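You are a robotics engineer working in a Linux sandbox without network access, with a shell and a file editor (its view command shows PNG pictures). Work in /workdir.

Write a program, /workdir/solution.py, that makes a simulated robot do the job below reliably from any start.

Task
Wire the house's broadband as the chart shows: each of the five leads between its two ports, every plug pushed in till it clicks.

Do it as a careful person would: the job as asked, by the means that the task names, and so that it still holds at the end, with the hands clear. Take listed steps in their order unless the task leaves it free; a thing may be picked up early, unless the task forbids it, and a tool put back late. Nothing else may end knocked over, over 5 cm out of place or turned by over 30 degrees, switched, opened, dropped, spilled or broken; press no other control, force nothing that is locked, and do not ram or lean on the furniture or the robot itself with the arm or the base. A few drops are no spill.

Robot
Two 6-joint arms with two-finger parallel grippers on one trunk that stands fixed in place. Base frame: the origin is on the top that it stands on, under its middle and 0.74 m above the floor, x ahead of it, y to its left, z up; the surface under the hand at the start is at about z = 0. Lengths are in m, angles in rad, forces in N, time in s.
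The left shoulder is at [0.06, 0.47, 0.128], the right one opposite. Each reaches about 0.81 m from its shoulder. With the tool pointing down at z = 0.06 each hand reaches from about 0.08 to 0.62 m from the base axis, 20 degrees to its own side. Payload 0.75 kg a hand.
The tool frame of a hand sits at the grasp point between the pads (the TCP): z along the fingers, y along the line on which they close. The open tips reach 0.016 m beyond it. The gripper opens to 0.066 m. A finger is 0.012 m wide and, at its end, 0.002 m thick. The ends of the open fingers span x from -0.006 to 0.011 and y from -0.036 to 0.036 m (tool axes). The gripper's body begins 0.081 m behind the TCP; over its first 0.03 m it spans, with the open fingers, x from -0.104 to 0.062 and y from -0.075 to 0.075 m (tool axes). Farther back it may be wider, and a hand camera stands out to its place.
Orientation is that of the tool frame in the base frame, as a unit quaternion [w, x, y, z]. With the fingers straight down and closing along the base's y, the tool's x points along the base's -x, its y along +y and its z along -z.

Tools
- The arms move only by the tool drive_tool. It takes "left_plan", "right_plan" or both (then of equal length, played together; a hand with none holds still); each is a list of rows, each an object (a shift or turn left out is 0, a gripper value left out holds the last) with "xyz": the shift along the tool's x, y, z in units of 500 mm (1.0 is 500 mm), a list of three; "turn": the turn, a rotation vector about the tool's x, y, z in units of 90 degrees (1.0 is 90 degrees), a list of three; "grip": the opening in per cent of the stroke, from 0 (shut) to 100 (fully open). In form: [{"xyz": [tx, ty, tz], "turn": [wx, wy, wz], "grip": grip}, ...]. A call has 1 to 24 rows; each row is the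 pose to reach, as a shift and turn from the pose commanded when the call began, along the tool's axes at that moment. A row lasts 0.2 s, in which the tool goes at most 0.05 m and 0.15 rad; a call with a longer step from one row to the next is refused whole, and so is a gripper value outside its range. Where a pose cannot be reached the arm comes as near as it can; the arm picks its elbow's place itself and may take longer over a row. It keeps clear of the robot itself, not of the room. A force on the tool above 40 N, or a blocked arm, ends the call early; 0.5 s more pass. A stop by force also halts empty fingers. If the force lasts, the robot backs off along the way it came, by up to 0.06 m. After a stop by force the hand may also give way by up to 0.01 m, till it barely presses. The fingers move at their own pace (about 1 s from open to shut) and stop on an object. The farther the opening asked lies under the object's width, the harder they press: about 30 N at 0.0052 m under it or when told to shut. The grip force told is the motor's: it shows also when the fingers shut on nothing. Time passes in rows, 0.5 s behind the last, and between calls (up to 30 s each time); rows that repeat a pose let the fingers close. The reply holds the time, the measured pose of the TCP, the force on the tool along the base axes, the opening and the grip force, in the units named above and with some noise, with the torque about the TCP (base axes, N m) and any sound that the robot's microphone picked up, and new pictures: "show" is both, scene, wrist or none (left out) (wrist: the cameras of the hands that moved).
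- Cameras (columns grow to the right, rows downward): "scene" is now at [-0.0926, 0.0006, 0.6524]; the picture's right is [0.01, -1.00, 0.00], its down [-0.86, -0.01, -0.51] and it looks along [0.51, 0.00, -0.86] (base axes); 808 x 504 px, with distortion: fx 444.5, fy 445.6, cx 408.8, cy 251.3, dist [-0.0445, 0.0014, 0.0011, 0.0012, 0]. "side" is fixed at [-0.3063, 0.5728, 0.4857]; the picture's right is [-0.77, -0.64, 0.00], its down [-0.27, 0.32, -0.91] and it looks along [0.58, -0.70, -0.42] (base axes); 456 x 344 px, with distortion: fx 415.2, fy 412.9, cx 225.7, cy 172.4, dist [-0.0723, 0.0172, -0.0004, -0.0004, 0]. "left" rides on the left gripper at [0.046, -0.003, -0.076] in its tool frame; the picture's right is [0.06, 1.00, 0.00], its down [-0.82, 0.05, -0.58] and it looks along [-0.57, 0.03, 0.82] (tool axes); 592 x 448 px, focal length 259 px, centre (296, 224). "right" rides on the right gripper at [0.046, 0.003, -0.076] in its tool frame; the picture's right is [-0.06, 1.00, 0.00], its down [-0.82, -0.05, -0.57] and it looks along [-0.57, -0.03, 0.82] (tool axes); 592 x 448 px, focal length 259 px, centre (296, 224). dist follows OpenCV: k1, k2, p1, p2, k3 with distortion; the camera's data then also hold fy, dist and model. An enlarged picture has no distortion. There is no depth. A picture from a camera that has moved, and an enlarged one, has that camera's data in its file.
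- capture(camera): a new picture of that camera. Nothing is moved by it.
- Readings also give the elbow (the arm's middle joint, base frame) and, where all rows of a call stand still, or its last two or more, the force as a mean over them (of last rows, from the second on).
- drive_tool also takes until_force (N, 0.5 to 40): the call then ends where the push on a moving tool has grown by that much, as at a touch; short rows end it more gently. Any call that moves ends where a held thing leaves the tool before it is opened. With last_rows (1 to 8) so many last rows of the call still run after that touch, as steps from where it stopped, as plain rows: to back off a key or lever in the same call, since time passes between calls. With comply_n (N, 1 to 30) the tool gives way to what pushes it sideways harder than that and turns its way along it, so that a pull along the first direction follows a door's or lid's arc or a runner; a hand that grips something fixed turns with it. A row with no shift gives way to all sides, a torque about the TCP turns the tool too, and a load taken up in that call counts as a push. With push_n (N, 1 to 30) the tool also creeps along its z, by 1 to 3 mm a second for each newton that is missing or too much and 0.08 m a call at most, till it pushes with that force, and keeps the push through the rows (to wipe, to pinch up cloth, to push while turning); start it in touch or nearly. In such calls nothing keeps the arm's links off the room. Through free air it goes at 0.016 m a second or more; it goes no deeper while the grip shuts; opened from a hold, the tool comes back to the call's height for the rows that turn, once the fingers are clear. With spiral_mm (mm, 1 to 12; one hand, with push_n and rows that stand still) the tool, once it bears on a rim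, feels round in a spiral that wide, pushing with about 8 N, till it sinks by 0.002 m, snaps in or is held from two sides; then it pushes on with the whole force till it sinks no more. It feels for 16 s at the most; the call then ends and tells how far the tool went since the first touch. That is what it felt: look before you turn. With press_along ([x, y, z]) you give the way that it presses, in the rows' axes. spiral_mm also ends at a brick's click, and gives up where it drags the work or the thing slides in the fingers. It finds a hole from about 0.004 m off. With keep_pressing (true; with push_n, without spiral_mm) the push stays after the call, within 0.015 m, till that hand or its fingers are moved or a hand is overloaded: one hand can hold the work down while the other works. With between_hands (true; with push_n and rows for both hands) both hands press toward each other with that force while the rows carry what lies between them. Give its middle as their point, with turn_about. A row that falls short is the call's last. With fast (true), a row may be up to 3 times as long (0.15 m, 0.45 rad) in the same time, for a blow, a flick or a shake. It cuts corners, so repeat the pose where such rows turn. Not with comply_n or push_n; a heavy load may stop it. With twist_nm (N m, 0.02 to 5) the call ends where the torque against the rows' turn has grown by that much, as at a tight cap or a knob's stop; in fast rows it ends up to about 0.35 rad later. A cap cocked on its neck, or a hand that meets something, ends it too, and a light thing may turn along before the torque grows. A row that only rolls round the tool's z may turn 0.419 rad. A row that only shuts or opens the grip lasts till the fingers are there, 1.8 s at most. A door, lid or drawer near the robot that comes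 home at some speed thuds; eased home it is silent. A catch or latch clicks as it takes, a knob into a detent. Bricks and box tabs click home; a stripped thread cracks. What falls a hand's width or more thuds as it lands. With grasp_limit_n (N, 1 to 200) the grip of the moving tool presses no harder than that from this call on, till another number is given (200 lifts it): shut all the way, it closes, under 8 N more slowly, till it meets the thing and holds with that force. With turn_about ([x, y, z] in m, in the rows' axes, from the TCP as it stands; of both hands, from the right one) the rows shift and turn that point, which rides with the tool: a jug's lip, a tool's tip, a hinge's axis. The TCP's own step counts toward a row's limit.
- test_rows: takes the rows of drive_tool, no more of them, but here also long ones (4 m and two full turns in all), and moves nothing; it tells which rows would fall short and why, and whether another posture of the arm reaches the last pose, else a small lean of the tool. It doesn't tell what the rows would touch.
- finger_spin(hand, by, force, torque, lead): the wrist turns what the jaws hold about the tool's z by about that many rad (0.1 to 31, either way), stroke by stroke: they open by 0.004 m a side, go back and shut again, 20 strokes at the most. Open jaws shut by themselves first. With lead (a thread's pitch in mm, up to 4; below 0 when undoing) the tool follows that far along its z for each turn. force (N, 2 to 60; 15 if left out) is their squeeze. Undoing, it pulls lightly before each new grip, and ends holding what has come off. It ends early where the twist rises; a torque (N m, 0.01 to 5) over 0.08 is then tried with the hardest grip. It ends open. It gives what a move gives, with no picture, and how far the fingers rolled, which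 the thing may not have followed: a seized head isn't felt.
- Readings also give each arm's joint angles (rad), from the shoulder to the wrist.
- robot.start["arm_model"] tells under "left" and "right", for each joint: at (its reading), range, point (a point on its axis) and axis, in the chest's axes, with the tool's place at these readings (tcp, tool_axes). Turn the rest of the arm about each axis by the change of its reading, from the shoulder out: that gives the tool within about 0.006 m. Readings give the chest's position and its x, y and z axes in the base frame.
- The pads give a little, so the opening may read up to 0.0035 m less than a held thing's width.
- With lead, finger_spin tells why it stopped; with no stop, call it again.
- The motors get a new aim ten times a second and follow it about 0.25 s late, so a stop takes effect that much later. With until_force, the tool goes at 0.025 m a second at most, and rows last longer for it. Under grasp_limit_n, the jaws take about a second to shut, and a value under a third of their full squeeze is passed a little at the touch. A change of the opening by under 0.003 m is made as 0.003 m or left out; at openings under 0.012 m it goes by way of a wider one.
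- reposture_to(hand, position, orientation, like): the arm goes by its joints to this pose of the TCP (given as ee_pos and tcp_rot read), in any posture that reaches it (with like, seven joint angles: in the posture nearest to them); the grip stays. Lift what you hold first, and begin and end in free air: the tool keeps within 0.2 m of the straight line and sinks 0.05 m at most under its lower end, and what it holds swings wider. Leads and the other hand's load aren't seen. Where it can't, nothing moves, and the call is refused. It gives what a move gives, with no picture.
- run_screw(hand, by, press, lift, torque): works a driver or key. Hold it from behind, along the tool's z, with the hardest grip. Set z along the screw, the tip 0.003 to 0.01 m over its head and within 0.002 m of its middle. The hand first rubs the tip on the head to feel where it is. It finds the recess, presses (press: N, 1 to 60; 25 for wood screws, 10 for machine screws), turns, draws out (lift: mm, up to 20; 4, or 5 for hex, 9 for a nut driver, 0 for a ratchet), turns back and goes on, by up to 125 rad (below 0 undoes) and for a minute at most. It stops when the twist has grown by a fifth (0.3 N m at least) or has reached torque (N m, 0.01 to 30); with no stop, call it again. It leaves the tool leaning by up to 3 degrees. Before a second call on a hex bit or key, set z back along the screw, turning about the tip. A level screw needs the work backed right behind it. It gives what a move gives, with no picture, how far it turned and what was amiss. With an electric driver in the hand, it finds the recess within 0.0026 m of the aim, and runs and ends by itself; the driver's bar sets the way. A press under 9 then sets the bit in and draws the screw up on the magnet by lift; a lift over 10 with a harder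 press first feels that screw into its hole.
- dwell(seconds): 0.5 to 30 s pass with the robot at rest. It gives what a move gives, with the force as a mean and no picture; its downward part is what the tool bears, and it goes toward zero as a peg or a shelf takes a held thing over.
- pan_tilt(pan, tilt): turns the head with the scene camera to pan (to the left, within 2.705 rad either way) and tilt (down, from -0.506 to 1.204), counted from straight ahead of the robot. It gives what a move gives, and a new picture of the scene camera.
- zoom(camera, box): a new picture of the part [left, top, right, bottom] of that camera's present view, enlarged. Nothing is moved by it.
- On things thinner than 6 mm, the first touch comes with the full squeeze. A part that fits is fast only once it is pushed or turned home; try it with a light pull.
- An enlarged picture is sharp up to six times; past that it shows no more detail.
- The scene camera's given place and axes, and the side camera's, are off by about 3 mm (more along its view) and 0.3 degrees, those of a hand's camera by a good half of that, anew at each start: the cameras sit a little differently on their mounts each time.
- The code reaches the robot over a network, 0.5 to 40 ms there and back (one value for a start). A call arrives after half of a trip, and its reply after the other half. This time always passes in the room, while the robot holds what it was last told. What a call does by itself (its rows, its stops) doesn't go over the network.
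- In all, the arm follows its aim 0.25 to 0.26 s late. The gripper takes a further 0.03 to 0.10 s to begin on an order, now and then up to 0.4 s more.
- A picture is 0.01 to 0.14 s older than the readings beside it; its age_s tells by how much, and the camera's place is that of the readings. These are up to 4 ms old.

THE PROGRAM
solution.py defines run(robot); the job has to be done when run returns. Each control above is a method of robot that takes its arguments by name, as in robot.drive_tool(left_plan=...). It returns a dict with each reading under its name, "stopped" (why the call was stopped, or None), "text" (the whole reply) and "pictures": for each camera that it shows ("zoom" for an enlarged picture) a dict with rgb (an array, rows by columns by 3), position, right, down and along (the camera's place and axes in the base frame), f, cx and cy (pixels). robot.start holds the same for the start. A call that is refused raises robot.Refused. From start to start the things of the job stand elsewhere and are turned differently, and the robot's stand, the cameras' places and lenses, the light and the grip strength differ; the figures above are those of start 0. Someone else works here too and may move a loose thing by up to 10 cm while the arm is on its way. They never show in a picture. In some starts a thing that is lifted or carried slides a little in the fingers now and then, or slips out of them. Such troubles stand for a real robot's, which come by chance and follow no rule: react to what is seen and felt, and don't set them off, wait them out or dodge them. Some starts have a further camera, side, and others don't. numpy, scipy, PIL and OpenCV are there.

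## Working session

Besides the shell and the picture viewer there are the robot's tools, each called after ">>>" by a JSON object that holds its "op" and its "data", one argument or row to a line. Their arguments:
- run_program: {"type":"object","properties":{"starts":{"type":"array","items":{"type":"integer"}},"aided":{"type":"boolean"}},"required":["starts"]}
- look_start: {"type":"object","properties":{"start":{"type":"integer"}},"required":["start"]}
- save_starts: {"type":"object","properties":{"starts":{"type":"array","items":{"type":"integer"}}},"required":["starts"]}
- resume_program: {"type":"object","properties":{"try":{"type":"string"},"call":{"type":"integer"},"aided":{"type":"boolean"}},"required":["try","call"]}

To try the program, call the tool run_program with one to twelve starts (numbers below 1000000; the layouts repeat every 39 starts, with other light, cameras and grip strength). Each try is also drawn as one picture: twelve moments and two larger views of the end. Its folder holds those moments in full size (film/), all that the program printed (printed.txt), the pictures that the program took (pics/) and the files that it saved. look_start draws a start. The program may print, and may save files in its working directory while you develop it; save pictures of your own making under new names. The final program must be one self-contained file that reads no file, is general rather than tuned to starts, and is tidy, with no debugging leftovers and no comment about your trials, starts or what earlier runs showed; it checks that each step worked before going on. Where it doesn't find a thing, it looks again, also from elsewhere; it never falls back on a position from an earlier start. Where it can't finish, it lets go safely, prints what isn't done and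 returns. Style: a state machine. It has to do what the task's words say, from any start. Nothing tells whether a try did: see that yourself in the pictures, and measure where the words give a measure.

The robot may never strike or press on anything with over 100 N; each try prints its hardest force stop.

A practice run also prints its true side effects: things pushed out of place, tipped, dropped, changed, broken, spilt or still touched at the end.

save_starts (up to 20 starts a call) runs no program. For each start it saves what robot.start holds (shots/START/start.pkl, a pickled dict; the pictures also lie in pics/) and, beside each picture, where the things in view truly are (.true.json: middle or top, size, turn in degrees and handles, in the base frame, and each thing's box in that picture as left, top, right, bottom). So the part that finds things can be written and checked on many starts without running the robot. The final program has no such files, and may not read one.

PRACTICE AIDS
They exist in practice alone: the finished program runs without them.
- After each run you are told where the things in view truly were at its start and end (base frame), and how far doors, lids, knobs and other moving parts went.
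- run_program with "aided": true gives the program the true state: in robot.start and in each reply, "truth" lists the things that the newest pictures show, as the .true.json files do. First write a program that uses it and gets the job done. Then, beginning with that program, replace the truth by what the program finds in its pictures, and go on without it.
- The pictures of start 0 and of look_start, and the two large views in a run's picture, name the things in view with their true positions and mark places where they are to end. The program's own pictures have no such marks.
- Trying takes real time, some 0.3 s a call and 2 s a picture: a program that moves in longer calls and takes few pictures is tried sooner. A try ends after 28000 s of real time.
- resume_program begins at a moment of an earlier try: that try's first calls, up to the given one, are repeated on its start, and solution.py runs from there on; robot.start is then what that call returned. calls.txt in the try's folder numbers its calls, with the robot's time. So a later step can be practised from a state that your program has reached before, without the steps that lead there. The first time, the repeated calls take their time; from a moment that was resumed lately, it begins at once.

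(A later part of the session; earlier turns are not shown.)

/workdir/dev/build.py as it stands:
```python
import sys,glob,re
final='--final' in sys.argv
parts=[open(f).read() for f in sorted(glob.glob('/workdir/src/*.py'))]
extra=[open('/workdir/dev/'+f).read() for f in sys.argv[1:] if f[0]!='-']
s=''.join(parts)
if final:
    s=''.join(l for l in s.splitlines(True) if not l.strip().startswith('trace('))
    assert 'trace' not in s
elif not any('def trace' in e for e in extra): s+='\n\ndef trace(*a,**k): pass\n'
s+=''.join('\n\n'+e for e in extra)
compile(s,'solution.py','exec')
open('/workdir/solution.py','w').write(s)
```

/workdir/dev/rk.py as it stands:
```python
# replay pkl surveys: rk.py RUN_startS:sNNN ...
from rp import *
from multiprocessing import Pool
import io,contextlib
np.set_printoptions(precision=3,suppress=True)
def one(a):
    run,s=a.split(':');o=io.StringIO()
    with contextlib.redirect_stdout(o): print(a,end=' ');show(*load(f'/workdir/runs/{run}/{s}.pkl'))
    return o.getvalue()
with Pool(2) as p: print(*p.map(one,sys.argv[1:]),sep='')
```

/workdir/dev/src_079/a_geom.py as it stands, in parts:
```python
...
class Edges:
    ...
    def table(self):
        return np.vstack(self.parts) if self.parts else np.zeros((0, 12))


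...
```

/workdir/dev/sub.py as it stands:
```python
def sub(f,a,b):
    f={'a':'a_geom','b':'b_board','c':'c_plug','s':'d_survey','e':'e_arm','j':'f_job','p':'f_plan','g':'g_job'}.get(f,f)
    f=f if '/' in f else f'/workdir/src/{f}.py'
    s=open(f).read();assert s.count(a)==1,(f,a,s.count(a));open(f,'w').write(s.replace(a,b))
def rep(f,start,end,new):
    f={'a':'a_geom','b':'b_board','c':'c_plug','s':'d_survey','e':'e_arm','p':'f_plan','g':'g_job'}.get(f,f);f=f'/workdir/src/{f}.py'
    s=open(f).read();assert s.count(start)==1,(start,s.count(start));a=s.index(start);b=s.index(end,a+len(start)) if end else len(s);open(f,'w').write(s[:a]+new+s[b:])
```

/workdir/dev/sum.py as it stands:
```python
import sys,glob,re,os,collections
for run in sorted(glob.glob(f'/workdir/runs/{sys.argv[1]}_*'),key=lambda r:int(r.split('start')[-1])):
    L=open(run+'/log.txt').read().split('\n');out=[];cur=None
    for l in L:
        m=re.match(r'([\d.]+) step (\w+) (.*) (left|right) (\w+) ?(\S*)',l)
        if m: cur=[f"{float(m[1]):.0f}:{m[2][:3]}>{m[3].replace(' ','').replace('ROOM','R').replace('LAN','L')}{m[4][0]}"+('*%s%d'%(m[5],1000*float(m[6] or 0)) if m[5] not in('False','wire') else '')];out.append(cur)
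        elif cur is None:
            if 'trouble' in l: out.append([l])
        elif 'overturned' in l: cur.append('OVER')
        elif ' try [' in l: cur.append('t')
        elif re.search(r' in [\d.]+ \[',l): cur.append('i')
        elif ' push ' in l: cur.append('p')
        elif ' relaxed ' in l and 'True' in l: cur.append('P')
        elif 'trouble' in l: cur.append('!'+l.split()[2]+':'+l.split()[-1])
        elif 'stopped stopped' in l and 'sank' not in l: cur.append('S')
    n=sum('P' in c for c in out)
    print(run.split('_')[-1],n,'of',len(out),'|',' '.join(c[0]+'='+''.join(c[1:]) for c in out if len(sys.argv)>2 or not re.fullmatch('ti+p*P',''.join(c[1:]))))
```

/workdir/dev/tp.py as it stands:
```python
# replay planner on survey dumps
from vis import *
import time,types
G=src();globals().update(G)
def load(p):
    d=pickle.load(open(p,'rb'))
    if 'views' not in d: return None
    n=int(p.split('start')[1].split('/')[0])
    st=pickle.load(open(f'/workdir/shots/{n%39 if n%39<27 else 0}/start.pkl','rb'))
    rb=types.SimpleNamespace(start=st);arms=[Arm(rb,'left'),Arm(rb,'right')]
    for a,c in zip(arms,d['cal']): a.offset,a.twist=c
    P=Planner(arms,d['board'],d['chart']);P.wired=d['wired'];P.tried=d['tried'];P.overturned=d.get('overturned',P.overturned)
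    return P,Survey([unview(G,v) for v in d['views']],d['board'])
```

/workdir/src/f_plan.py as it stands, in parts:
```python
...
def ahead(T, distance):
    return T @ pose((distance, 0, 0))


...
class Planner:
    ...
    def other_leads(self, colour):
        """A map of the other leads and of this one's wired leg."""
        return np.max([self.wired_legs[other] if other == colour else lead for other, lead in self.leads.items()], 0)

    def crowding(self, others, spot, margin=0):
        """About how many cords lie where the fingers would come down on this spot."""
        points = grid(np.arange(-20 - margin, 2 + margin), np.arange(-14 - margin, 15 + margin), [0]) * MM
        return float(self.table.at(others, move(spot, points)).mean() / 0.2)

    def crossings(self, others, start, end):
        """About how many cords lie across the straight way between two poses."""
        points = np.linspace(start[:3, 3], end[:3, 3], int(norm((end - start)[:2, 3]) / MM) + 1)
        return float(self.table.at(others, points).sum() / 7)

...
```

```bash
cd /workdir/dev && cat > cw3.py <<'E'
import pickle,numpy as np,re
R=pickle.load(open('cw.pkl','rb'))
rows=[]
for r in R:
    if not r['P']: continue
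    A=np.max(list(r['P'].values()),0).astype('f4');cr=A[40:62,16:45].mean()/.2;c2=A[18:40,16:45].mean()/.2;c3=A[18:40,24:37].mean()/.2;c4=A[40:62,24:37].mean()/.2
    o=' '.join(r['out']);bad=bool(re.search('trouble (hover|descend|straddle|grasp|lift)',o));w=re.findall(r'width (\S+)',o)
    if max(cr,c2)>.15 and r['run']>'064': print('%.2f %.2f | %.2f %.2f | %.2f'%(cr,c4,c2,c3,r['low']),bad,r['run'],r['s'],r['l'][10:],w,re.findall(r'trouble (\w+)',o),'overturned' in o)
E
python3 cw3.py | sort -k7
```

```text
0.16 0.00 | 0.74 0.00 | 0.20 False 064_start41 s049  red ROOM 4 right wire 0 ['0.0128'] [] False
0.62 0.00 | 0.02 0.00 | 0.20 False 065_start52 s041  red ROOM 4 right wire 0 ['0.0128'] [] False
0.16 0.00 | 0.71 0.00 | 0.20 False 072_start80 s029  red ROOM 4 right wire 0 ['0.0127'] [] False
0.60 0.00 | 0.01 0.00 | 0.20 False 072_start91 s037  red ROOM 4 right wire 0 ['0.0127'] [] False
0.91 1.47 | 0.23 0.00 | 0.20 False 074_start71 s045  yellow LAN 4 right wire 0 ['0.0129'] [] False
0.06 0.00 | 0.59 0.00 | 0.20 False 075_start119 s033  red ROOM 4 right wire 0 ['0.0129'] [] False
1.17 1.80 | 0.11 0.00 | 0.20 True 065_start52 s049  red LAN 2 left wire 0 [] ['hover'] False
0.88 1.23 | 1.09 0.85 | 0.20 True 069_start145 s068  red ROOM 4 right wire 0 [] ['descend'] True
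1.49 0.65 | 0.33 0.00 | 0.20 True 069_start145 s082  red ROOM 4 right wire 0 ['0'] ['grasp'] True
0.88 0.95 | 0.98 0.89 | 0.20 True 069_start67 s068  red ROOM 4 right wire 0 [] ['descend'] True
1.31 2.33 | 0.73 0.90 | 0.20 True 069_start67 s086  red ROOM 4 right wire 0 [] ['descend'] True
0.15 0.00 | 0.00 0.00 | 0.20 True 075_start113 s237 p green ROOM 2 right wire 0 [] ['descend'] False
0.67 0.06 | 0.00 0.00 | 0.20 True 079_start157 s036  red ROOM 4 right wire 0 [] ['straddle'] False
0.55 0.68 | 1.15 0.92 | 0.20 True 079_start223 s091  red ROOM 4 right wire 0 ['0.0142'] ['lift'] False
0.96 1.17 | 0.01 0.00 | 0.22 False 069_start145 s132  red ROOM 4 right wire 0 ['0.0127'] [] True
0.09 0.01 | 1.43 1.59 | 0.25 False 079_start223 s094  red ROOM 4 right wire 0 ['0.013'] [] True
0.00 0.00 | 0.82 0.92 | 0.26 True 075_start128 s077  yellow ROOM 3 right wire 0 [] ['straddle'] False
0.00 0.00 | 0.86 0.97 | 0.28 True 064_start50 s084  yellow ROOM 3 right wire 0 [] ['descend'] False
0.69 1.33 | 1.10 0.95 | 0.28 True 069_start28 s068  red ROOM 4 right wire 0 ['0.0128'] ['lift'] False
0.00 0.00 | 0.18 0.00 | 0.35 False 079_start157 s043  red ROOM 4 right wire 0 ['0.0128'] [] False
0.70 0.59 | 0.00 0.00 | 0.37 True 070_start91 s286 p red LAN 2 left wire 0 [] ['descend'] True
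0.00 0.00 | 0.30 0.00 | 0.53 False 072_start91 s049  red LAN 2 left wire 0 ['0.013'] [] False
0.00 0.00 | 0.42 0.00 | 0.54 True 079_start223 s196 p red ROOM 4 right wire 0 [] ['straddle'] True
0.80 0.01 | 0.45 0.00 | 0.60 True 070_start91 s303 p red LAN 2 left wire 0 [] ['descend'] True
0.02 0.00 | 0.77 0.76 | 0.68 False 079_start223 s158 p red ROOM 4 right wire 0 ['0.0113'] [] True
0.68 0.68 | 0.60 0.00 | 0.74 False 073_start102 s091  red LAN 2 left wire 0 ['0.0127'] [] False
0.00 0.00 | 0.33 0.00 | 0.74 True 079_start223 s168 p red ROOM 4 right wire 0 [] ['straddle'] True
0.00 0.00 | 0.16 0.00 | 0.75 False 070_start91 s242 p red LAN 2 left wire 0 ['0.0112'] [] True
0.00 0.00 | 0.35 0.00 | 0.77 False 070_start91 s270 p red LAN 2 left wire 0 ['0.0112'] [] True
0.01 0.02 | 0.40 0.00 | 0.83 False 069_start27 s068  blue LAN 3 left wire 0 ['0.0127'] [] False
0.00 0.00 | 0.75 0.96 | 0.86 False 079_start223 s212 p red ROOM 4 right wire 0 ['0.0113'] [] True
0.00 0.00 | 0.28 0.14 | 0.89 False 079_start223 s190 p red ROOM 4 right wire 0 ['0.0113'] [] True
0.76 0.50 | 1.07 0.98 | 0.90 True 069_start145 s288 p red ROOM 4 right wire 0 [] ['hover'] False
0.80 0.00 | 0.78 0.00 | 0.90 True 070_start91 s104  red LAN 2 left wire 0 [] ['descend'] True
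0.00 0.00 | 0.16 0.04 | 0.90 True 079_start223 s221 p red ROOM 4 right wire 0 ['0.0113'] ['lift'] False
0.00 0.00 | 0.30 0.17 | 0.91 True 079_start223 s184 p red ROOM 4 right wire 0 [] ['descend'] True
0.44 0.19 | 1.31 1.31 | 0.92 True 069_start145 s275 p red ROOM 4 right wire 0 [] ['hover'] False
0.00 0.00 | 0.16 0.00 | 0.96 False 072_start87 s061  red LAN 2 right wire 0 ['0.0129'] [] False
0.05 0.00 | 0.55 0.47 | 0.97 False 073_start184 s076  red LAN 2 right wire 0 ['0.0128'] [] False
0.30 0.00 | 0.00 0.00 | 0.99 False 074_start69 s076  blue LAN 3 right wire 0 ['0.0129'] [] False
0.00 0.00 | 0.46 0.62 | 1.00 False 064_start22 s065  red ROOM 4 right wire 0 ['0.0128'] [] True
0.00 0.00 | 0.35 0.00 | 1.00 False 064_start48 s088  green LAN 1 left wire 0 ['0.0131'] [] True
0.11 0.00 | 0.57 0.01 | 1.00 False 069_start66 s085  green ROOM 2 right wire 0 ['0.013'] [] False
0.00 0.00 | 0.20 0.35 | 1.00 False 069_start67 s250 p red ROOM 4 right wire 0 ['0.0112'] [] True
0.01 0.00 | 0.57 0.35 | 1.00 False 070_start67 s076  red LAN 2 right wire 0 ['0.0129'] [] False
0.01 0.00 | 0.59 0.33 | 1.00 False 070_start78 s044  red LAN 2 right wire 0 ['0.0129'] [] False
0.00 0.00 | 0.27 0.03 | 1.00 False 070_start88 s036  red LAN 2 left wire 0 ['0.0127'] [] False
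0.15 0.00 | 0.00 0.00 | 1.00 False 070_start91 s236 p red LAN 2 left wire 0 ['0.0112'] [] True
0.01 0.00 | 0.60 0.01 | 1.00 False 072_start81 s033  blue LAN 3 left wire 0 ['0.0128'] [] False
0.00 0.00 | 0.29 0.13 | 1.00 False 072_start83 s089  green LAN 1 left wire 0 ['0.013'] [] False
0.00 0.00 | 0.43 0.24 | 1.00 False 072_start87 s113  green LAN 1 left wire 0 ['0.0129'] [] False
0.00 0.00 | 0.63 0.10 | 1.00 False 074_start118 s028  red LAN 2 left wire 0 ['0.0129'] [] False
0.00 0.00 | 0.57 0.04 | 1.00 False 074_start68 s028  red LAN 2 right wire 0 ['0.013'] [] False
0.00 0.00 | 0.63 0.29 | 1.00 False 074_start74 s057  red LAN 2 right wire 0 ['0.0129'] [] False
0.00 0.00 | 0.38 0.07 | 1.00 False 074_start74 s065  red ROOM 4 right wire 0 ['0.0129'] [] False
0.00 0.00 | 0.61 0.27 | 1.00 False 075_start74 s057  red LAN 2 right wire 0 ['0.0129'] [] False
0.10 0.00 | 0.36 0.03 | 1.00 False 079_start107 s033  red LAN 2 right wire 0 ['0.0128'] [] False
0.01 0.00 | 0.48 0.35 | 1.00 False 079_start113 s057  red LAN 2 right wire 0 ['0.0129'] [] False
0.00 0.00 | 0.82 0.46 | 1.00 False 079_start152 s085  green LAN 1 left wire 0 ['0.0129'] [] False
0.00 0.00 | 0.83 0.54 | 1.00 False 079_start161 s091  green LAN 1 left wire 0 ['0.013'] [] False
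0.00 0.00 | 0.69 0.86 | 1.00 False 079_start223 s152 p red ROOM 4 right wire 0 ['0.0113'] [] True
0.29 0.32 | 0.00 0.00 | 1.00 False 079_start223 s228 p red ROOM 4 right wire 0 ['0.0113'] [] True
0.00 0.00 | 1.50 1.78 | 1.00 False 079_start223 s238 p red ROOM 4 right wire 0 ['0.0113'] [] True
0.20 0.00 | 0.03 0.00 | 1.00 True 069_start67 s158 p red ROOM 4 right wire 0 [] ['descend'] True
```

```bash
cd /workdir/dev && python3 - <<'E'
from sub import sub
sub('p','''            step.cost += 10 * self.crowding(others, step.spot)
''','''            step.cost += 10 * self.crowding(others, step.spot)
            step.cost += 6 * min(self.crossings(high, step.spot, ahead(step.spot, -0.045)), 1)  # the hand leans back
''')
sub('p','''        others = self.other_leads(end.colour)
''','''        others = self.other_leads(end.colour)
        high = others * (1 - self.table.low)
''')
E
python3 rk.py 079_start223:s091 079_start223:s094 079_start223:s100 079_start223:s104 079_start157:s036 074_start71:s045 072_start91:s037 069_start67:s068 069_start28:s068 075_start128:s077 064_start50:s084 065_start52:s049 056_start40:s029 079_start126:s099 | grep -v '  end'
```

```text
079_start223:s091 wired 9
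   red>ROOM 4 draw125 6.9 | red>ROOM 4 draw135 7.0 | red>ROOM 4 draw145 8.1 | red>ROOM 4 draw155 8.2 | red>ROOM 4 draw125 9.5 | red>ROOM 4 lay45 9.9 | red>ROOM 4 draw135 10.0 | red>ROOM 4 draw145 10.4
  => red ROOM 4 draw 0.125 right from [ 0.32  -0.001] -20 to [0.244 0.027] -20 cost 2.1
079_start223:s094 wired 9
   red>ROOM 4 draw55 5.1 | red>ROOM 4 draw65 5.8 | red>ROOM 4 draw75 6.7 | red>ROOM 4 draw55 8.1 | red>ROOM 4 draw65 8.8 | red>ROOM 4 draw95 9.1 | red>ROOM 4 draw85 9.7 | red>ROOM 4 draw95 12.1
  => red ROOM 4 draw 0.055 right from [ 0.387 -0.025] -16 to [ 0.349 -0.014] -16 cost 0.5
079_start223:s100 wired 9
   red>ROOM 4 draw145 9.6 | red>ROOM 4 draw155 9.7 | red>ROOM 4 draw105 9.7 | red>ROOM 4 draw95 10.5 | red>ROOM 4 draw85 10.6 | red>ROOM 4 draw145 10.7 | red>ROOM 4 draw95 10.8 | red>ROOM 4 draw105 10.9
  => red ROOM 4 draw 0.145 right from [ 0.302 -0.015] -18 to [ 0.264 -0.003] -18 cost 3.6
079_start223:s104 wired 9
   red>ROOM 4 wire0 8.0 | red>ROOM 4 draw135 8.7 | red>ROOM 4 draw145 9.8 | red>ROOM 4 draw155 9.9 | red>ROOM 4 draw105 10.6 | red>ROOM 4 draw95 11.0 | red>ROOM 4 draw135 11.3 | red>ROOM 4 draw225 12.0
  => red ROOM 4 wire 0 right from [ 0.43  -0.067] -30 
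079_start157:s036 wired 3
   red>ROOM 4 lay30 3.7 | red>ROOM 4 lay45 4.5 | red>ROOM 4 lay55 4.8 | red>ROOM 4 lay30 6.7 | red>ROOM 4 lay45 7.5 | red>ROOM 4 lay55 7.8
  => red ROOM 4 lay 0.03 right from [ 0.432 -0.046] -12 to [ 0.368 -0.016] -15 cost 1.0
074_start71:s045 wired 4
   yell>LAN 4 lay30 24.6 | yell>LAN 4 lay45 25.3 | gree>ROOM 2 lay0 25.8 | gree>ROOM 2 lay30 26.0
  => yellow LAN 4 lay 0.03 right from [ 0.408 -0.244] 12 to [ 0.32  -0.221] 17 cost 0.9
072_start91:s037 wired 4
   red>ROOM 4 wire0 28.0 | red>ROOM 4 draw185 28.5 | red>ROOM 4 draw175 28.6 | red>ROOM 4 draw175 31.6 | red>ROOM 4 draw185 31.6
  => red ROOM 4 wire 0 right from [0.287 0.06 ] 18 
069_start67:s068 wired 7
   red>ROOM 4 draw75 5.4 | red>ROOM 4 draw85 5.5 | red>ROOM 4 draw95 5.8 | red>ROOM 4 draw75 8.4 | red>ROOM 4 draw85 8.5 | red>ROOM 4 draw135 10.5 | red>ROOM 4 draw145 10.8 | red>ROOM 4 draw105 10.8
  => red ROOM 4 draw 0.075 right from [0.376 0.007] -5 to [ 0.34 -0.01] 25 cost 1.1
069_start28:s068 wired 7
   red>ROOM 4 draw125 6.9 | red>ROOM 4 draw225 7.9 | red>ROOM 4 draw135 8.0 | red>ROOM 4 draw145 8.1 | red>ROOM 4 lay45 9.0 | red>ROOM 4 draw215 9.0 | red>ROOM 4 draw125 9.0 | red>ROOM 4 lay30 9.1
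  => red ROOM 4 draw 0.125 right from [0.308 0.005] -23 to [0.234 0.036] -23 cost 2.1
075_start128:s077 wired 8
   yell>LAN 4 shift235 27.1 | yell>LAN 4 shift220 27.4 | yell>ROOM 3 draw55 27.5
  => yellow LAN 4 shift 0.23500000000000001 right from [ 0.307 -0.231] 177 to [ 0.045 -0.21 ] 47 cost 0.6
064_start50:s084 wired 8
   yell>LAN 4 shift235 26.9
  => yellow LAN 4 shift 0.23500000000000001 right from [ 0.317 -0.232] 177 to [ 0.045 -0.24 ] 49 cost 0.4
065_start52:s049 wired 5
   red>LAN 2 draw45 6.8 | red>LAN 2 draw45 9.8 | red>LAN 2 lay30 17.2 | red>LAN 2 lay30 20.2
  => red LAN 2 draw 0.045 left from [0.262 0.048] 37 to [0.222 0.043] 7 cost 0.9
056_start40:s029 wired 3
   red>LAN 2 lay30 7.4 | red>LAN 2 lay30 10.4 | red>LAN 2 lay115 21.0 | red>LAN 2 lay135 22.7 | red>LAN 2 lay115 24.0 | red>LAN 2 lay125 24.3 | red>LAN 2 lay135 inf | red>LAN 2 lay145 inf
  => red LAN 2 lay 0.03 left from [0.424 0.056] 33 to [0.37  0.073] 29 cost 0.5
079_start126:s099 wired 9
   gree>ROOM 2 lay85 6.3 | gree>ROOM 2 lay95 6.7 | gree>ROOM 2 lay105 6.8 | gree>ROOM 2 lay115 7.2 | gree>ROOM 2 lay125 7.6 | gree>ROOM 2 lay135 8.1 | gree>ROOM 2 lay75 8.8 | gree>ROOM 2 lay85 9.3
  => green ROOM 2 lay 0.085 right from [0.272 0.086] 25 to [ 0.203 -0.02 ] -30 cost 2.9
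```

```bash
cd /workdir && python3 dev/build.py tr.py && cd dev && cat fz.py | head -60
```

```text
from tp import *
import random,traceback,sys
random.seed(int(sys.argv[1]))
F=[f.replace('_survey.jpg','.pkl') for f in glob.glob('/workdir/runs/0[456]*/s*_survey.jpg')]
F=[f for f in F if os.path.exists(f)] if 'os' in globals() else [f for f in F if glob.glob(f)]
random.shuffle(F);t0=time.time();n=none=0;errs={}
for f in F:
    if time.time()-t0>520: break
    try: r=load(f)
    except KeyError: continue
    if r is None: continue
    P,S=r
    if not all(len(t)==2 for t in P.tried): P.tried=[]
    for mode in range(3):
        if mode==1: P.wired={p for p in PORTS if random.random()<0.5};P.overturned={c:random.choice([0,0,2]) for c in P.chart}
        if mode==2:
            c=random.choice(list(HUES));S.plugs[c]=S.plugs[c][:random.choice([0,0,1])]
            S.maps[c]=S.maps[c]*0 if random.random()<.5 else S.maps[c]*(np.random.rand(*S.maps[c].shape)<.3)
            P.wired={p for p in PORTS if p not in P.chart[c] or random.random()<.3}
        try:
            s=P.next_step(S);n+=1
            if s is None and mode==0: print('no step',f,len(P.wired))
        except Exception as e:
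            k=traceback.format_exc().split('\n')[-5:];errs.setdefault('\n'.join(k),[]).append((f,mode))
print(n,'plans')
for k,v in errs.items(): print(k,len(v),v[:2])
```

>>> {"op": "run_program", "data": {
  "starts": [223,262,301,165,167,130,110,196,158,222]
}}

```text
start 223: the program ran to its end; ended at 773 s after 435 calls; force stops 0; side effects: none; picture: runs/080_start223/film.png
truly, at the start (base frame, m): grey lead middle [0.257, 0.298, 0.003]; grey plug middle [0.385, 0.285, 0.006], turned -112.0 degrees; grey plug middle [0.358, 0.218, 0.006], turned -112.0 degrees; blue lead middle [0.215, 0.027, 0.004]; blue plug middle [0.338, -0.011, 0.007], turned -124.0 degrees; blue plug middle [0.297, -0.072, 0.006], turned -123.0 degrees; green lead middle [0.229, 0.075, 0.005]; green plug middle [0.331, 0.148, 0.006], turned -75.0 degrees; green plug middle [0.361, 0.081, 0.006], turned -70.0 degrees; yellow lead middle [0.308, -0.198, 0.003]; yellow plug middle [0.423, -0.139, 0.006], turned -79.0 degrees; yellow plug middle [0.437, -0.209, 0.006], turned -79.0 degrees; red lead middle [0.313, 0.053, 0.003]; red plug middle [0.428, 0.114, 0.006], turned -78.0 degrees; red plug middle [0.443, 0.044, 0.006], turned -78.0 degrees; wiring chart middle [0.69, 0.072, 0.173], turned -88.0 degrees
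truly, at the end (base frame, m): grey lead middle [0.354, 0.182, 0.029]; grey plug middle [0.474, 0.235, 0.054], turned -90.0 degrees; grey plug middle [0.474, 0.134, 0.054], turned -89.0 degrees; blue lead middle [0.374, -0.074, 0.038]; blue plug middle [0.474, 0.02, 0.054], turned -90.0 degrees; blue plug middle [0.474, -0.112, 0.054], turned -90.0 degrees; green lead middle [0.363, -0.032, 0.046]; green plug middle [0.474, 0.088, 0.054], turned -90.0 degrees; green plug middle [0.474, -0.154, 0.054], turned -91.0 degrees; yellow lead middle [0.359, -0.116, 0.029]; yellow plug middle [0.474, -0.014, 0.054], turned -89.0 degrees; yellow plug middle [0.474, -0.196, 0.054], turned -90.0 degrees; red lead middle [0.373, -0.092, 0.047]; red plug middle [0.474, 0.054, 0.054], turned -89.0 degrees; red plug middle [0.474, -0.238, 0.054], turned -90.0 degrees
line_up: the plug does not show in the fingers as it should

start 262: the program ran to its end; ended at 750 s after 422 calls; force stops 0; side effects: none; picture: runs/080_start262/film.png
truly, at the start (base frame, m): grey lead middle [0.257, 0.298, 0.003]; grey plug middle [0.385, 0.285, 0.006], turned -112.0 degrees; grey plug middle [0.358, 0.218, 0.006], turned -112.0 degrees; blue lead middle [0.215, 0.028, 0.004]; blue plug middle [0.338, -0.011, 0.007], turned -124.0 degrees; blue plug middle [0.297, -0.072, 0.006], turned -123.0 degrees; green lead middle [0.229, 0.075, 0.005]; green plug middle [0.331, 0.148, 0.006], turned -75.0 degrees; green plug middle [0.361, 0.081, 0.006], turned -70.0 degrees; yellow lead middle [0.308, -0.198, 0.003]; yellow plug middle [0.423, -0.139, 0.006], turned -79.0 degrees; yellow plug middle [0.437, -0.209, 0.006], turned -79.0 degrees; red lead middle [0.313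, 0.053, 0.003]; red plug middle [0.428, 0.114, 0.006], turned -78.0 degrees; red plug middle [0.443, 0.044, 0.006], turned -78.0 degrees; wiring chart middle [0.69, 0.072, 0.173], turned -88.0 degrees
truly, at the end (base frame, m): grey lead middle [0.354, 0.183, 0.029]; grey plug middle [0.474, 0.236, 0.054], turned -91.0 degrees; grey plug middle [0.474, 0.134, 0.054], turned -90.0 degrees; blue lead middle [0.376, -0.079, 0.045]; blue plug middle [0.474, 0.02, 0.054], turned -89.0 degrees; blue plug middle [0.474, -0.112, 0.054], turned -90.0 degrees; green lead middle [0.374, -0.042, 0.039]; green plug middle [0.474, 0.088, 0.054], turned -90.0 degrees; green plug middle [0.474, -0.154, 0.054], turned -91.0 degrees; yellow lead middle [0.361, -0.121, 0.027]; yellow plug middle [0.474, -0.014, 0.054], turned -89.0 degrees; yellow plug middle [0.474, -0.196, 0.054], turned -90.0 degrees; red lead middle [0.377, -0.086, 0.029]; red plug middle [0.474, 0.054, 0.054], turned -89.0 degrees; red plug middle [0.474, -0.237, 0.054], turned -91.0 degrees

start 301: the program ran to its end; ended at 637 s after 364 calls; force stops 0; side effects: none; picture: runs/080_start301/film.png
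truly, at the start (base frame, m): grey lead middle [0.257, 0.298, 0.003]; grey plug middle [0.385, 0.285, 0.006], turned -112.0 degrees; grey plug middle [0.358, 0.218, 0.006], turned -112.0 degrees; blue lead middle [0.215, 0.027, 0.004]; blue plug middle [0.338, -0.011, 0.007], turned -124.0 degrees; blue plug middle [0.297, -0.072, 0.006], turned -123.0 degrees; green lead middle [0.229, 0.075, 0.005]; green plug middle [0.331, 0.148, 0.006], turned -75.0 degrees; green plug middle [0.361, 0.081, 0.006], turned -70.0 degrees; yellow lead middle [0.308, -0.198, 0.003]; yellow plug middle [0.423, -0.139, 0.006], turned -79.0 degrees; yellow plug middle [0.437, -0.209, 0.006], turned -79.0 degrees; red lead middle [0.313, 0.053, 0.003]; red plug middle [0.428, 0.114, 0.006], turned -78.0 degrees; red plug middle [0.443, 0.044, 0.006], turned -78.0 degrees; wiring chart middle [0.69, 0.072, 0.173], turned -88.0 degrees
truly, at the end (base frame, m): grey lead middle [0.353, 0.183, 0.028]; grey plug middle [0.474, 0.235, 0.054], turned -90.0 degrees; grey plug middle [0.473, 0.134, 0.054], turned -90.0 degrees; blue lead middle [0.375, -0.074, 0.038]; blue plug middle [0.474, 0.02, 0.054], turned -89.0 degrees; blue plug middle [0.474, -0.112, 0.054], turned -90.0 degrees; green lead middle [0.364, -0.031, 0.04]; green plug middle [0.474, 0.088, 0.054], turned -90.0 degrees; green plug middle [0.474, -0.153, 0.054], turned -92.0 degrees; yellow lead middle [0.359, -0.116, 0.029]; yellow plug middle [0.474, -0.014, 0.054], turned -90.0 degrees; yellow plug middle [0.474, -0.196, 0.054], turned -90.0 degrees; red lead middle [0.372, -0.091, 0.046]; red plug middle [0.474, 0.054, 0.054], turned -89.0 degrees; red plug middle [0.474, -0.238, 0.054], turned -90.0 degrees

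start 165: the program ran to its end; ended at 727 s after 406 calls; force stops 0; side effects: none; picture: runs/080_start165/film.png
truly, at the start (base frame, m): grey lead middle [0.094, 0.225, 0.004]; grey plug middle [0.229, 0.224, 0.006], turned -107.0 degrees; grey plug middle [0.193, 0.147, 0.007], turned -108.0 degrees; blue lead middle [0.134, -0.092, 0.003]; blue plug middle [0.262, -0.077, 0.006], turned -99.0 degrees; blue plug middle [0.25, -0.148, 0.006], turned -99.0 degrees; green lead middle [0.2, 0.165, 0.003]; green plug middle [0.324, 0.203, 0.006], turned -89.0 degrees; green plug middle [0.325, 0.131, 0.006], turned -89.0 degrees; yellow lead middle [0.229, -0.283, 0.003]; yellow plug middle [0.356, -0.308, 0.006], turned -117.0 degrees; yellow plug middle [0.323, -0.372, 0.006], turned -117.0 degrees; red lead middle [0.213, 0.019, 0.003]; red plug middle [0.321, 0.09, 0.006], turned -73.0 degrees; red plug middle [0.343, 0.021, 0.006], turned -73.0 degrees; wiring chart middle [0.599, -0.008, 0.173], turned -90.0 degrees
truly, at the end (base frame, m): grey lead middle [0.254, 0.182, 0.028]; grey plug middle [0.374, 0.235, 0.054], turned -90.0 degrees; grey plug middle [0.374, 0.134, 0.054], turned -90.0 degrees; blue lead middle [0.255, -0.049, 0.027]; blue plug middle [0.374, 0.02, 0.054], turned -89.0 degrees; blue plug middle [0.374, -0.112, 0.054], turned -91.0 degrees; green lead middle [0.264, -0.033, 0.034]; green plug middle [0.374, 0.088, 0.054], turned -90.0 degrees; green plug middle [0.374, -0.154, 0.054], turned -91.0 degrees; yellow lead middle [0.257, -0.105, 0.029]; yellow plug middle [0.374, -0.014, 0.054], turned -90.0 degrees; yellow plug middle [0.373, -0.196, 0.054], turned -92.0 degrees; red lead middle [0.277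, -0.092, 0.028]; red plug middle [0.373, 0.054, 0.054], turned -90.0 degrees; red plug middle [0.374, -0.238, 0.054], turned -90.0 degrees

start 167: the program ran to its end; ended at 770 s after 427 calls; force stops 0; side effects: none; picture: runs/080_start167/film.png
truly, at the start (base frame, m): grey lead middle [0.224, 0.264, 0.003]; grey plug middle [0.353, 0.25, 0.006], turned -113.0 degrees; grey plug middle [0.325, 0.183, 0.006], turned -113.0 degrees; blue lead middle [0.159, -0.085, 0.004]; blue plug middle [0.286, -0.059, 0.007], turned -95.0 degrees; blue plug middle [0.28, -0.132, 0.006], turned -95.0 degrees; green lead middle [0.295, 0.113, 0.003]; green plug middle [0.424, 0.103, 0.006], turned -111.0 degrees; green plug middle [0.399, 0.036, 0.006], turned -111.0 degrees; yellow lead middle [0.301, -0.192, 0.003]; yellow plug middle [0.427, -0.167, 0.006], turned -95.0 degrees; yellow plug middle [0.421, -0.239, 0.006], turned -95.0 degrees; red lead middle [0.279, -0.059, 0.006]; red plug middle [0.377, -0.029, 0.006], turned -62.0 degrees; red plug middle [0.411, -0.093, 0.006], turned -62.0 degrees; wiring chart middle [0.684, -0.105, 0.173], turned -89.0 degrees
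truly, at the end (base frame, m): grey lead middle [0.354, 0.135, 0.029]; grey plug middle [0.474, 0.186, 0.054], turned -91.0 degrees; grey plug middle [0.474, 0.085, 0.054], turned -91.0 degrees; blue lead middle [0.356, -0.099, 0.025]; blue plug middle [0.474, -0.03, 0.054], turned -89.0 degrees; blue plug middle [0.474, -0.162, 0.054], turned -90.0 degrees; green lead middle [0.365, -0.082, 0.032]; green plug middle [0.474, 0.038, 0.054], turned -89.0 degrees; green plug middle [0.474, -0.204, 0.054], turned -91.0 degrees; yellow lead middle [0.359, -0.156, 0.03]; yellow plug middle [0.473, -0.064, 0.054], turned -90.0 degrees; yellow plug middle [0.474, -0.246, 0.054], turned -88.0 degrees; red lead middle [0.378, -0.129, 0.033]; red plug middle [0.474, 0.004, 0.054], turned -88.0 degrees; red plug middle [0.473, -0.287, 0.054], turned -92.0 degrees

start 130: the program ran to its end; ended at 680 s after 407 calls; force stops 0; side effects: none; picture: runs/080_start130/film.png
truly, at the start (base frame, m): grey lead middle [0.028, 0.252, 0.003]; grey plug middle [0.154, 0.279, 0.006], turned -94.0 degrees; grey plug middle [0.15, 0.208, 0.006], turned -94.0 degrees; blue lead middle [0.133, -0.115, 0.003]; blue plug middle [0.253, -0.065, 0.006], turned -84.0 degrees; blue plug middle [0.261, -0.137, 0.006], turned -84.0 degrees; green lead middle [0.124, 0.231, 0.004]; green plug middle [0.249, 0.264, 0.006], turned -91.0 degrees; green plug middle [0.247, 0.193, 0.006], turned -91.0 degrees; yellow lead middle [0.144, -0.233, 0.003]; yellow plug middle [0.261, -0.178, 0.006], turned -81.0 degrees; yellow plug middle [0.272, -0.249, 0.006], turned -81.0 degrees; red lead middle [0.149, 0.054, 0.003]; red plug middle [0.257, 0.125, 0.006], turned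 -73.0 degrees; red plug middle [0.278, 0.056, 0.006], turned -73.0 degrees; wiring chart middle [0.538, 0.064, 0.173], turned -91.0 degrees
truly, at the end (base frame, m): grey lead middle [0.204, 0.237, 0.029]; grey plug middle [0.324, 0.285, 0.054], turned -90.0 degrees; grey plug middle [0.324, 0.184, 0.054], turned -90.0 degrees; blue lead middle [0.205, 0.004, 0.026]; blue plug middle [0.324, 0.07, 0.054], turned -90.0 degrees; blue plug middle [0.323, -0.062, 0.054], turned -91.0 degrees; green lead middle [0.214, 0.017, 0.033]; green plug middle [0.324, 0.138, 0.054], turned -90.0 degrees; green plug middle [0.323, -0.104, 0.054], turned -91.0 degrees; yellow lead middle [0.209, -0.057, 0.026]; yellow plug middle [0.324, 0.036, 0.054], turned -89.0 degrees; yellow plug middle [0.324, -0.146, 0.054], turned -91.0 degrees; red lead middle [0.224, -0.041, 0.035]; red plug middle [0.324, 0.104, 0.054], turned -90.0 degrees; red plug middle [0.324, -0.188, 0.054], turned -92.0 degrees

start 110: the program ran to its end; ended at 783 s after 430 calls; force stops 0; side effects: none; picture: runs/080_start110/film.png
truly, at the start (base frame, m): grey lead middle [0.2, 0.213, 0.003]; grey plug middle [0.33, 0.22, 0.006], turned -103.0 degrees; grey plug middle [0.313, 0.15, 0.006], turned -103.0 degrees; blue lead middle [0.254, -0.14, 0.003]; blue plug middle [0.384, -0.139, 0.006], turned -106.0 degrees; blue plug middle [0.364, -0.208, 0.006], turned -106.0 degrees; green lead middle [0.324, 0.186, 0.005]; green plug middle [0.447, 0.227, 0.006], turned -92.0 degrees; green plug middle [0.445, 0.155, 0.006], turned -92.0 degrees; yellow lead middle [0.318, -0.3, 0.003]; yellow plug middle [0.432, -0.239, 0.006], turned -78.0 degrees; yellow plug middle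 [0.447, -0.309, 0.006], turned -78.0 degrees; red lead middle [0.272, 0.007, 0.003]; red plug middle [0.4, -0.011, 0.006], turned -114.0 degrees; red plug middle [0.371, -0.077, 0.006], turned -114.0 degrees; wiring chart middle [0.697, 0.0, 0.173], turned -90.0 degrees
truly, at the end (base frame, m): grey lead middle [0.354, 0.187, 0.029]; grey plug middle [0.474, 0.235, 0.054], turned -90.0 degrees; grey plug middle [0.474, 0.134, 0.054], turned -90.0 degrees; blue lead middle [0.355, -0.044, 0.027]; blue plug middle [0.474, 0.02, 0.054], turned -89.0 degrees; blue plug middle [0.474, -0.112, 0.054], turned -90.0 degrees; green lead middle [0.364, -0.036, 0.034]; green plug middle [0.474, 0.088, 0.054], turned -90.0 degrees; green plug middle [0.474, -0.153, 0.054], turned -92.0 degrees; yellow lead middle [0.358, -0.105, 0.029]; yellow plug middle [0.474, -0.014, 0.054], turned -89.0 degrees; yellow plug middle [0.474, -0.196, 0.054], turned -91.0 degrees; red lead middle [0.384, -0.089, 0.024]; red plug middle [0.474, 0.054, 0.054], turned -88.0 degrees; red plug middle [0.474, -0.238, 0.054], turned -90.0 degrees
lift: the plug does not show in the fingers as it should
grasp: the fingers did not close on the lead alone

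start 196: the program ran to its end; ended at 720 s after 408 calls; force stops 0; side effects: none; picture: runs/080_start196/film.png
truly, at the start (base frame, m): grey lead middle [0.323, 0.365, 0.003]; grey plug middle [0.447, 0.401, 0.006], turned -90.0 degrees; grey plug middle [0.447, 0.329, 0.006], turned -90.0 degrees; blue lead middle [0.186, 0.013, 0.004]; blue plug middle [0.312, 0.052, 0.006], turned -85.0 degrees; blue plug middle [0.308, -0.012, 0.007], turned -86.0 degrees; green lead middle [0.265, 0.123, 0.003]; green plug middle [0.366, 0.205, 0.006], turned -67.0 degrees; green plug middle [0.393, 0.138, 0.006], turned -67.0 degrees; yellow lead middle [0.201, -0.24, 0.003]; yellow plug middle [0.3, -0.157, 0.006], turned -66.0 degrees; yellow plug middle [0.329, -0.222, 0.006], turned -66.0 degrees; red lead middle [0.292, -0.036, 0.003]; red plug middle [0.393, 0.045, 0.006], turned -67.0 degrees; red plug middle [0.421, -0.022, 0.006], turned -67.0 degrees
truly, at the end (base frame, m): grey lead middle [0.354, 0.233, 0.029]; grey plug middle [0.474, 0.285, 0.054], turned -90.0 degrees; grey plug middle [0.474, 0.184, 0.054], turned -90.0 degrees; blue lead middle [0.356, 0.001, 0.023]; blue plug middle [0.474, 0.07, 0.054], turned -90.0 degrees; blue plug middle [0.473, -0.062, 0.054], turned -91.0 degrees; green lead middle [0.364, 0.018, 0.033]; green plug middle [0.474, 0.138, 0.054], turned -90.0 degrees; green plug middle [0.473, -0.104, 0.054], turned -91.0 degrees; yellow lead middle [0.358, -0.056, 0.029]; yellow plug middle [0.473, 0.036, 0.054], turned -89.0 degrees; yellow plug middle [0.474, -0.146, 0.054], turned -90.0 degrees; red lead middle [0.375, -0.042, 0.032]; red plug middle [0.474, 0.104, 0.054], turned -89.0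 degrees; red plug middle [0.474, -0.188, 0.054], turned -90.0 degrees
straddle: the fingers did not get down beside the lead

start 158: the program ran to its end; ended at 558 s after 332 calls; force stops 0; side effects: none; picture: runs/080_start158/film.png
truly, at the start (base frame, m): grey lead middle [0.308, 0.237, 0.003]; grey plug middle [0.437, 0.244, 0.006], turned -103.0 degrees; grey plug middle [0.421, 0.174, 0.006], turned -103.0 degrees; blue lead middle [0.162, -0.052, 0.003]; blue plug middle [0.292, -0.046, 0.006], turned -103.0 degrees; blue plug middle [0.274, -0.116, 0.007], turned -103.0 degrees; green lead middle [0.274, 0.093, 0.003]; green plug middle [0.403, 0.106, 0.006], turned -100.0 degrees; green plug middle [0.39, 0.035, 0.006], turned -101.0 degrees; yellow lead middle [0.299, -0.355, 0.003]; yellow plug middle [0.425, -0.326, 0.006], turned -93.0 degrees; yellow plug middle [0.421, -0.397, 0.006], turned -93.0 degrees; red lead middle [0.308, -0.126, 0.003]; red plug middle [0.436, -0.104, 0.006], turned -96.0 degrees; red plug middle [0.428, -0.176, 0.006], turned -96.0 degrees; wiring chart middle [0.698, -0.05, 0.173], turned -90.0 degrees
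truly, at the end (base frame, m): grey lead middle [0.354, 0.134, 0.028]; grey plug middle [0.474, 0.186, 0.054], turned -91.0 degrees; grey plug middle [0.474, 0.085, 0.054], turned -91.0 degrees; blue lead middle [0.36, -0.088, 0.022]; blue plug middle [0.474, -0.03, 0.054], turned -90.0 degrees; blue plug middle [0.473, -0.162, 0.054], turned -90.0 degrees; green lead middle [0.365, -0.083, 0.033]; green plug middle [0.474, 0.038, 0.054], turned -90.0 degrees; green plug middle [0.475, -0.204, 0.054], turned -90.0 degrees; yellow lead middle [0.358, -0.154, 0.028]; yellow plug middle [0.474, -0.064, 0.054], turned -89.0 degrees; yellow plug middle [0.474, -0.246, 0.054], turned -91.0 degrees; red lead middle [0.377, -0.14, 0.029]; red plug middle [0.474, 0.004, 0.054], turned -90.0 degrees; red plug middle [0.474, -0.288, 0.054], turned -91.0 degrees

start 222: the program ran to its end; ended at 782 s after 443 calls; force stops 0; side effects: none; picture: runs/080_start222/film.png
truly, at the start (base frame, m): grey lead middle [0.263, 0.307, 0.003]; grey plug middle [0.39, 0.331, 0.006], turned -95.0 degrees; grey plug middle [0.384, 0.259, 0.006], turned -95.0 degrees; blue lead middle [0.228, -0.13, 0.004]; blue plug middle [0.358, -0.155, 0.006], turned 87.0 degrees; blue plug middle [0.314, -0.184, 0.008], turned 43.0 degrees; green lead middle [0.195, 0.059, 0.003]; green plug middle [0.286, 0.155, 0.006], turned -58.0 degrees; green plug middle [0.316, 0.091, 0.007], turned -60.0 degrees; yellow lead middle [0.159, -0.203, 0.003]; yellow plug middle [0.288, -0.21, 0.006], turned -109.0 degrees; yellow plug middle [0.264, -0.278, 0.006], turned -109.0 degrees; red lead middle [0.253, 0.033, 0.004]; red plug middle [0.381, 0.046, 0.006], turned -100.0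 degrees; red plug middle [0.369, -0.024, 0.006], turned -100.0 degrees; wiring chart middle [0.644, -0.01, 0.173], turned -90.0 degrees
truly, at the end (base frame, m): grey lead middle [0.304, 0.183, 0.029]; grey plug middle [0.423, 0.235, 0.054], turned -91.0 degrees; grey plug middle [0.424, 0.134, 0.054], turned -90.0 degrees; blue lead middle [0.305, -0.044, 0.028]; blue plug middle [0.424, 0.02, 0.054], turned -90.0 degrees; blue plug middle [0.424, -0.112, 0.054], turned -90.0 degrees; green lead middle [0.316, -0.032, 0.028]; green plug middle [0.424, 0.088, 0.054], turned -90.0 degrees; green plug middle [0.423, -0.154, 0.054], turned -91.0 degrees; yellow lead middle [0.308, -0.104, 0.03]; yellow plug middle [0.424, -0.014, 0.054], turned -90.0 degrees; yellow plug middle [0.424, -0.196, 0.054], turned -90.0 degrees; red lead middle [0.327, -0.092, 0.028]; red plug middle [0.424, 0.054, 0.054], turned -90.0 degrees; red plug middle [0.424, -0.238, 0.054], turned -91.0 degrees
```

```bash
cd /workdir/dev && cp -r ../src src_080; python3 sum.py 080; for s in 223 110; do grep -B9 -A1 'trouble' ../runs/080_start$s/log.txt | grep -v ' go ' | cut -c1-170; echo; done
```

```text
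start110 10 of 15 | 140:blu>L3r=!lift:should 292:yel>L4r*lay30= 452:gre>R2l*lay0= 551:gre>L1l=!grasp:alone 583:gre>L1l*lay75=
start130 10 of 14 | 129:yel>L4r=ttiiipP 289:red>L2l*draw45= 320:red>L2l*draw55= 350:red>L2l*lay30= 545:gre>LINEl*lay0=
start158 10 of 10 | 28:blu>R1r=tiiiiiitiiiiippP
start165 10 of 14 | 233:yel>L4r*lay30= 371:red>R4l*shift235= 537:gre>R2l*shift235= 635:gre>L1l=OVER
start167 10 of 15 | 185:red>L2r*draw55= 285:gre>R2l*lay0= 538:yel>L4r*shift235= 590:yel>L4r*lay30= 670:yel>R3l*lay30=
start196 10 of 13 | 186:red>R4r*lay30= 224:red>R4r=!straddle:lead 260:red>R4r*lay30= 301:red>R4r=tiiiiiitiiipppP 535:gre>L1l=tiiiiiitiiiiipppP
start222 10 of 16 | 28:blu>R1r*shifthook235= 84:gre>R2r*layhook0= 230:gre>R2r*draw55= 263:gre>R2r*lay30= 505:blu>L3l*draw85= 540:blu>L3l*lay30=
start223 10 of 15 | 28:blu>L3l*layhook0= 67:blu>R1r=ttiiipP 484:red>R4r*shift235= 532:red>L2r*lay0= 570:red>R4r*layhook0= 609:red>L2r=!line_up:should
start262 10 of 14 | 28:blu>L3l*layhook0= 508:red>R4r*shift235= 625:red>R4r*draw65= 655:red>R4r*draw45= 688:red>R4r=ttiiipppP
start301 10 of 12 | 28:blu>L3l*layhook0= 478:red>R4r*shift235=
   631.1 held True 0.776 [-0.0 -0.3 0.2 0.4 0.1 -0.1] s089
631.1 state carry 
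   635.6 held True 0.812 [-1.2 -0.1 0.4 0.6 1.0 0.2] s090
   635.6 sight 31 1 [-28.7 -0.9 2.4 0.2 1.1 0.1] s091
635.6 state line_up 
   637.9 at [-8.9 0.6 -0.1 0.1 -0.1 -0.1] 
   637.9 held False 0.857 [-1.0 -0.1 0.9 0.8 -0.1 0.2] s092
637.9 trouble line_up the plug does not show in the fingers as it should 
637.9 state recover 

   157.3 down [0.5 0.1 0.9 0.0 0.0 0.0] [-1.8 -2.6  1.1] 
   159.0 down [-1.4 0.6 0.0 0.0 0.0 0.0] [-3.6 -3.5  3.8] 
159.0 state grasp 
   160.0 width 0.0129 
160.0 state lift 
   162.9 held True 0.644 [0.3 -0.0 0.5 0.2 0.7 0.0] s024
162.9 trouble lift the plug does not show in the fingers as it should 
162.9 state recover 
--
   567.0 plug 0.842 True 0.945 [-0.9 1.3 1.2 -24.5 0.4 0.1] s074
567.0 state straddle 
   569.2 down [1.1 0.1 0.6 0.0 0.0 0.0] [ 3.7 -5.9 -1.3] 
   571.0 down [-0.1 0.1 -0.3 0.0 0.0 0.0] [ 0.1 -1.7  1.2] 
571.0 state grasp 
   571.9 width 0.0164 
571.9 trouble grasp the fingers did not close on the lead alone 
571.9 state recover 
```

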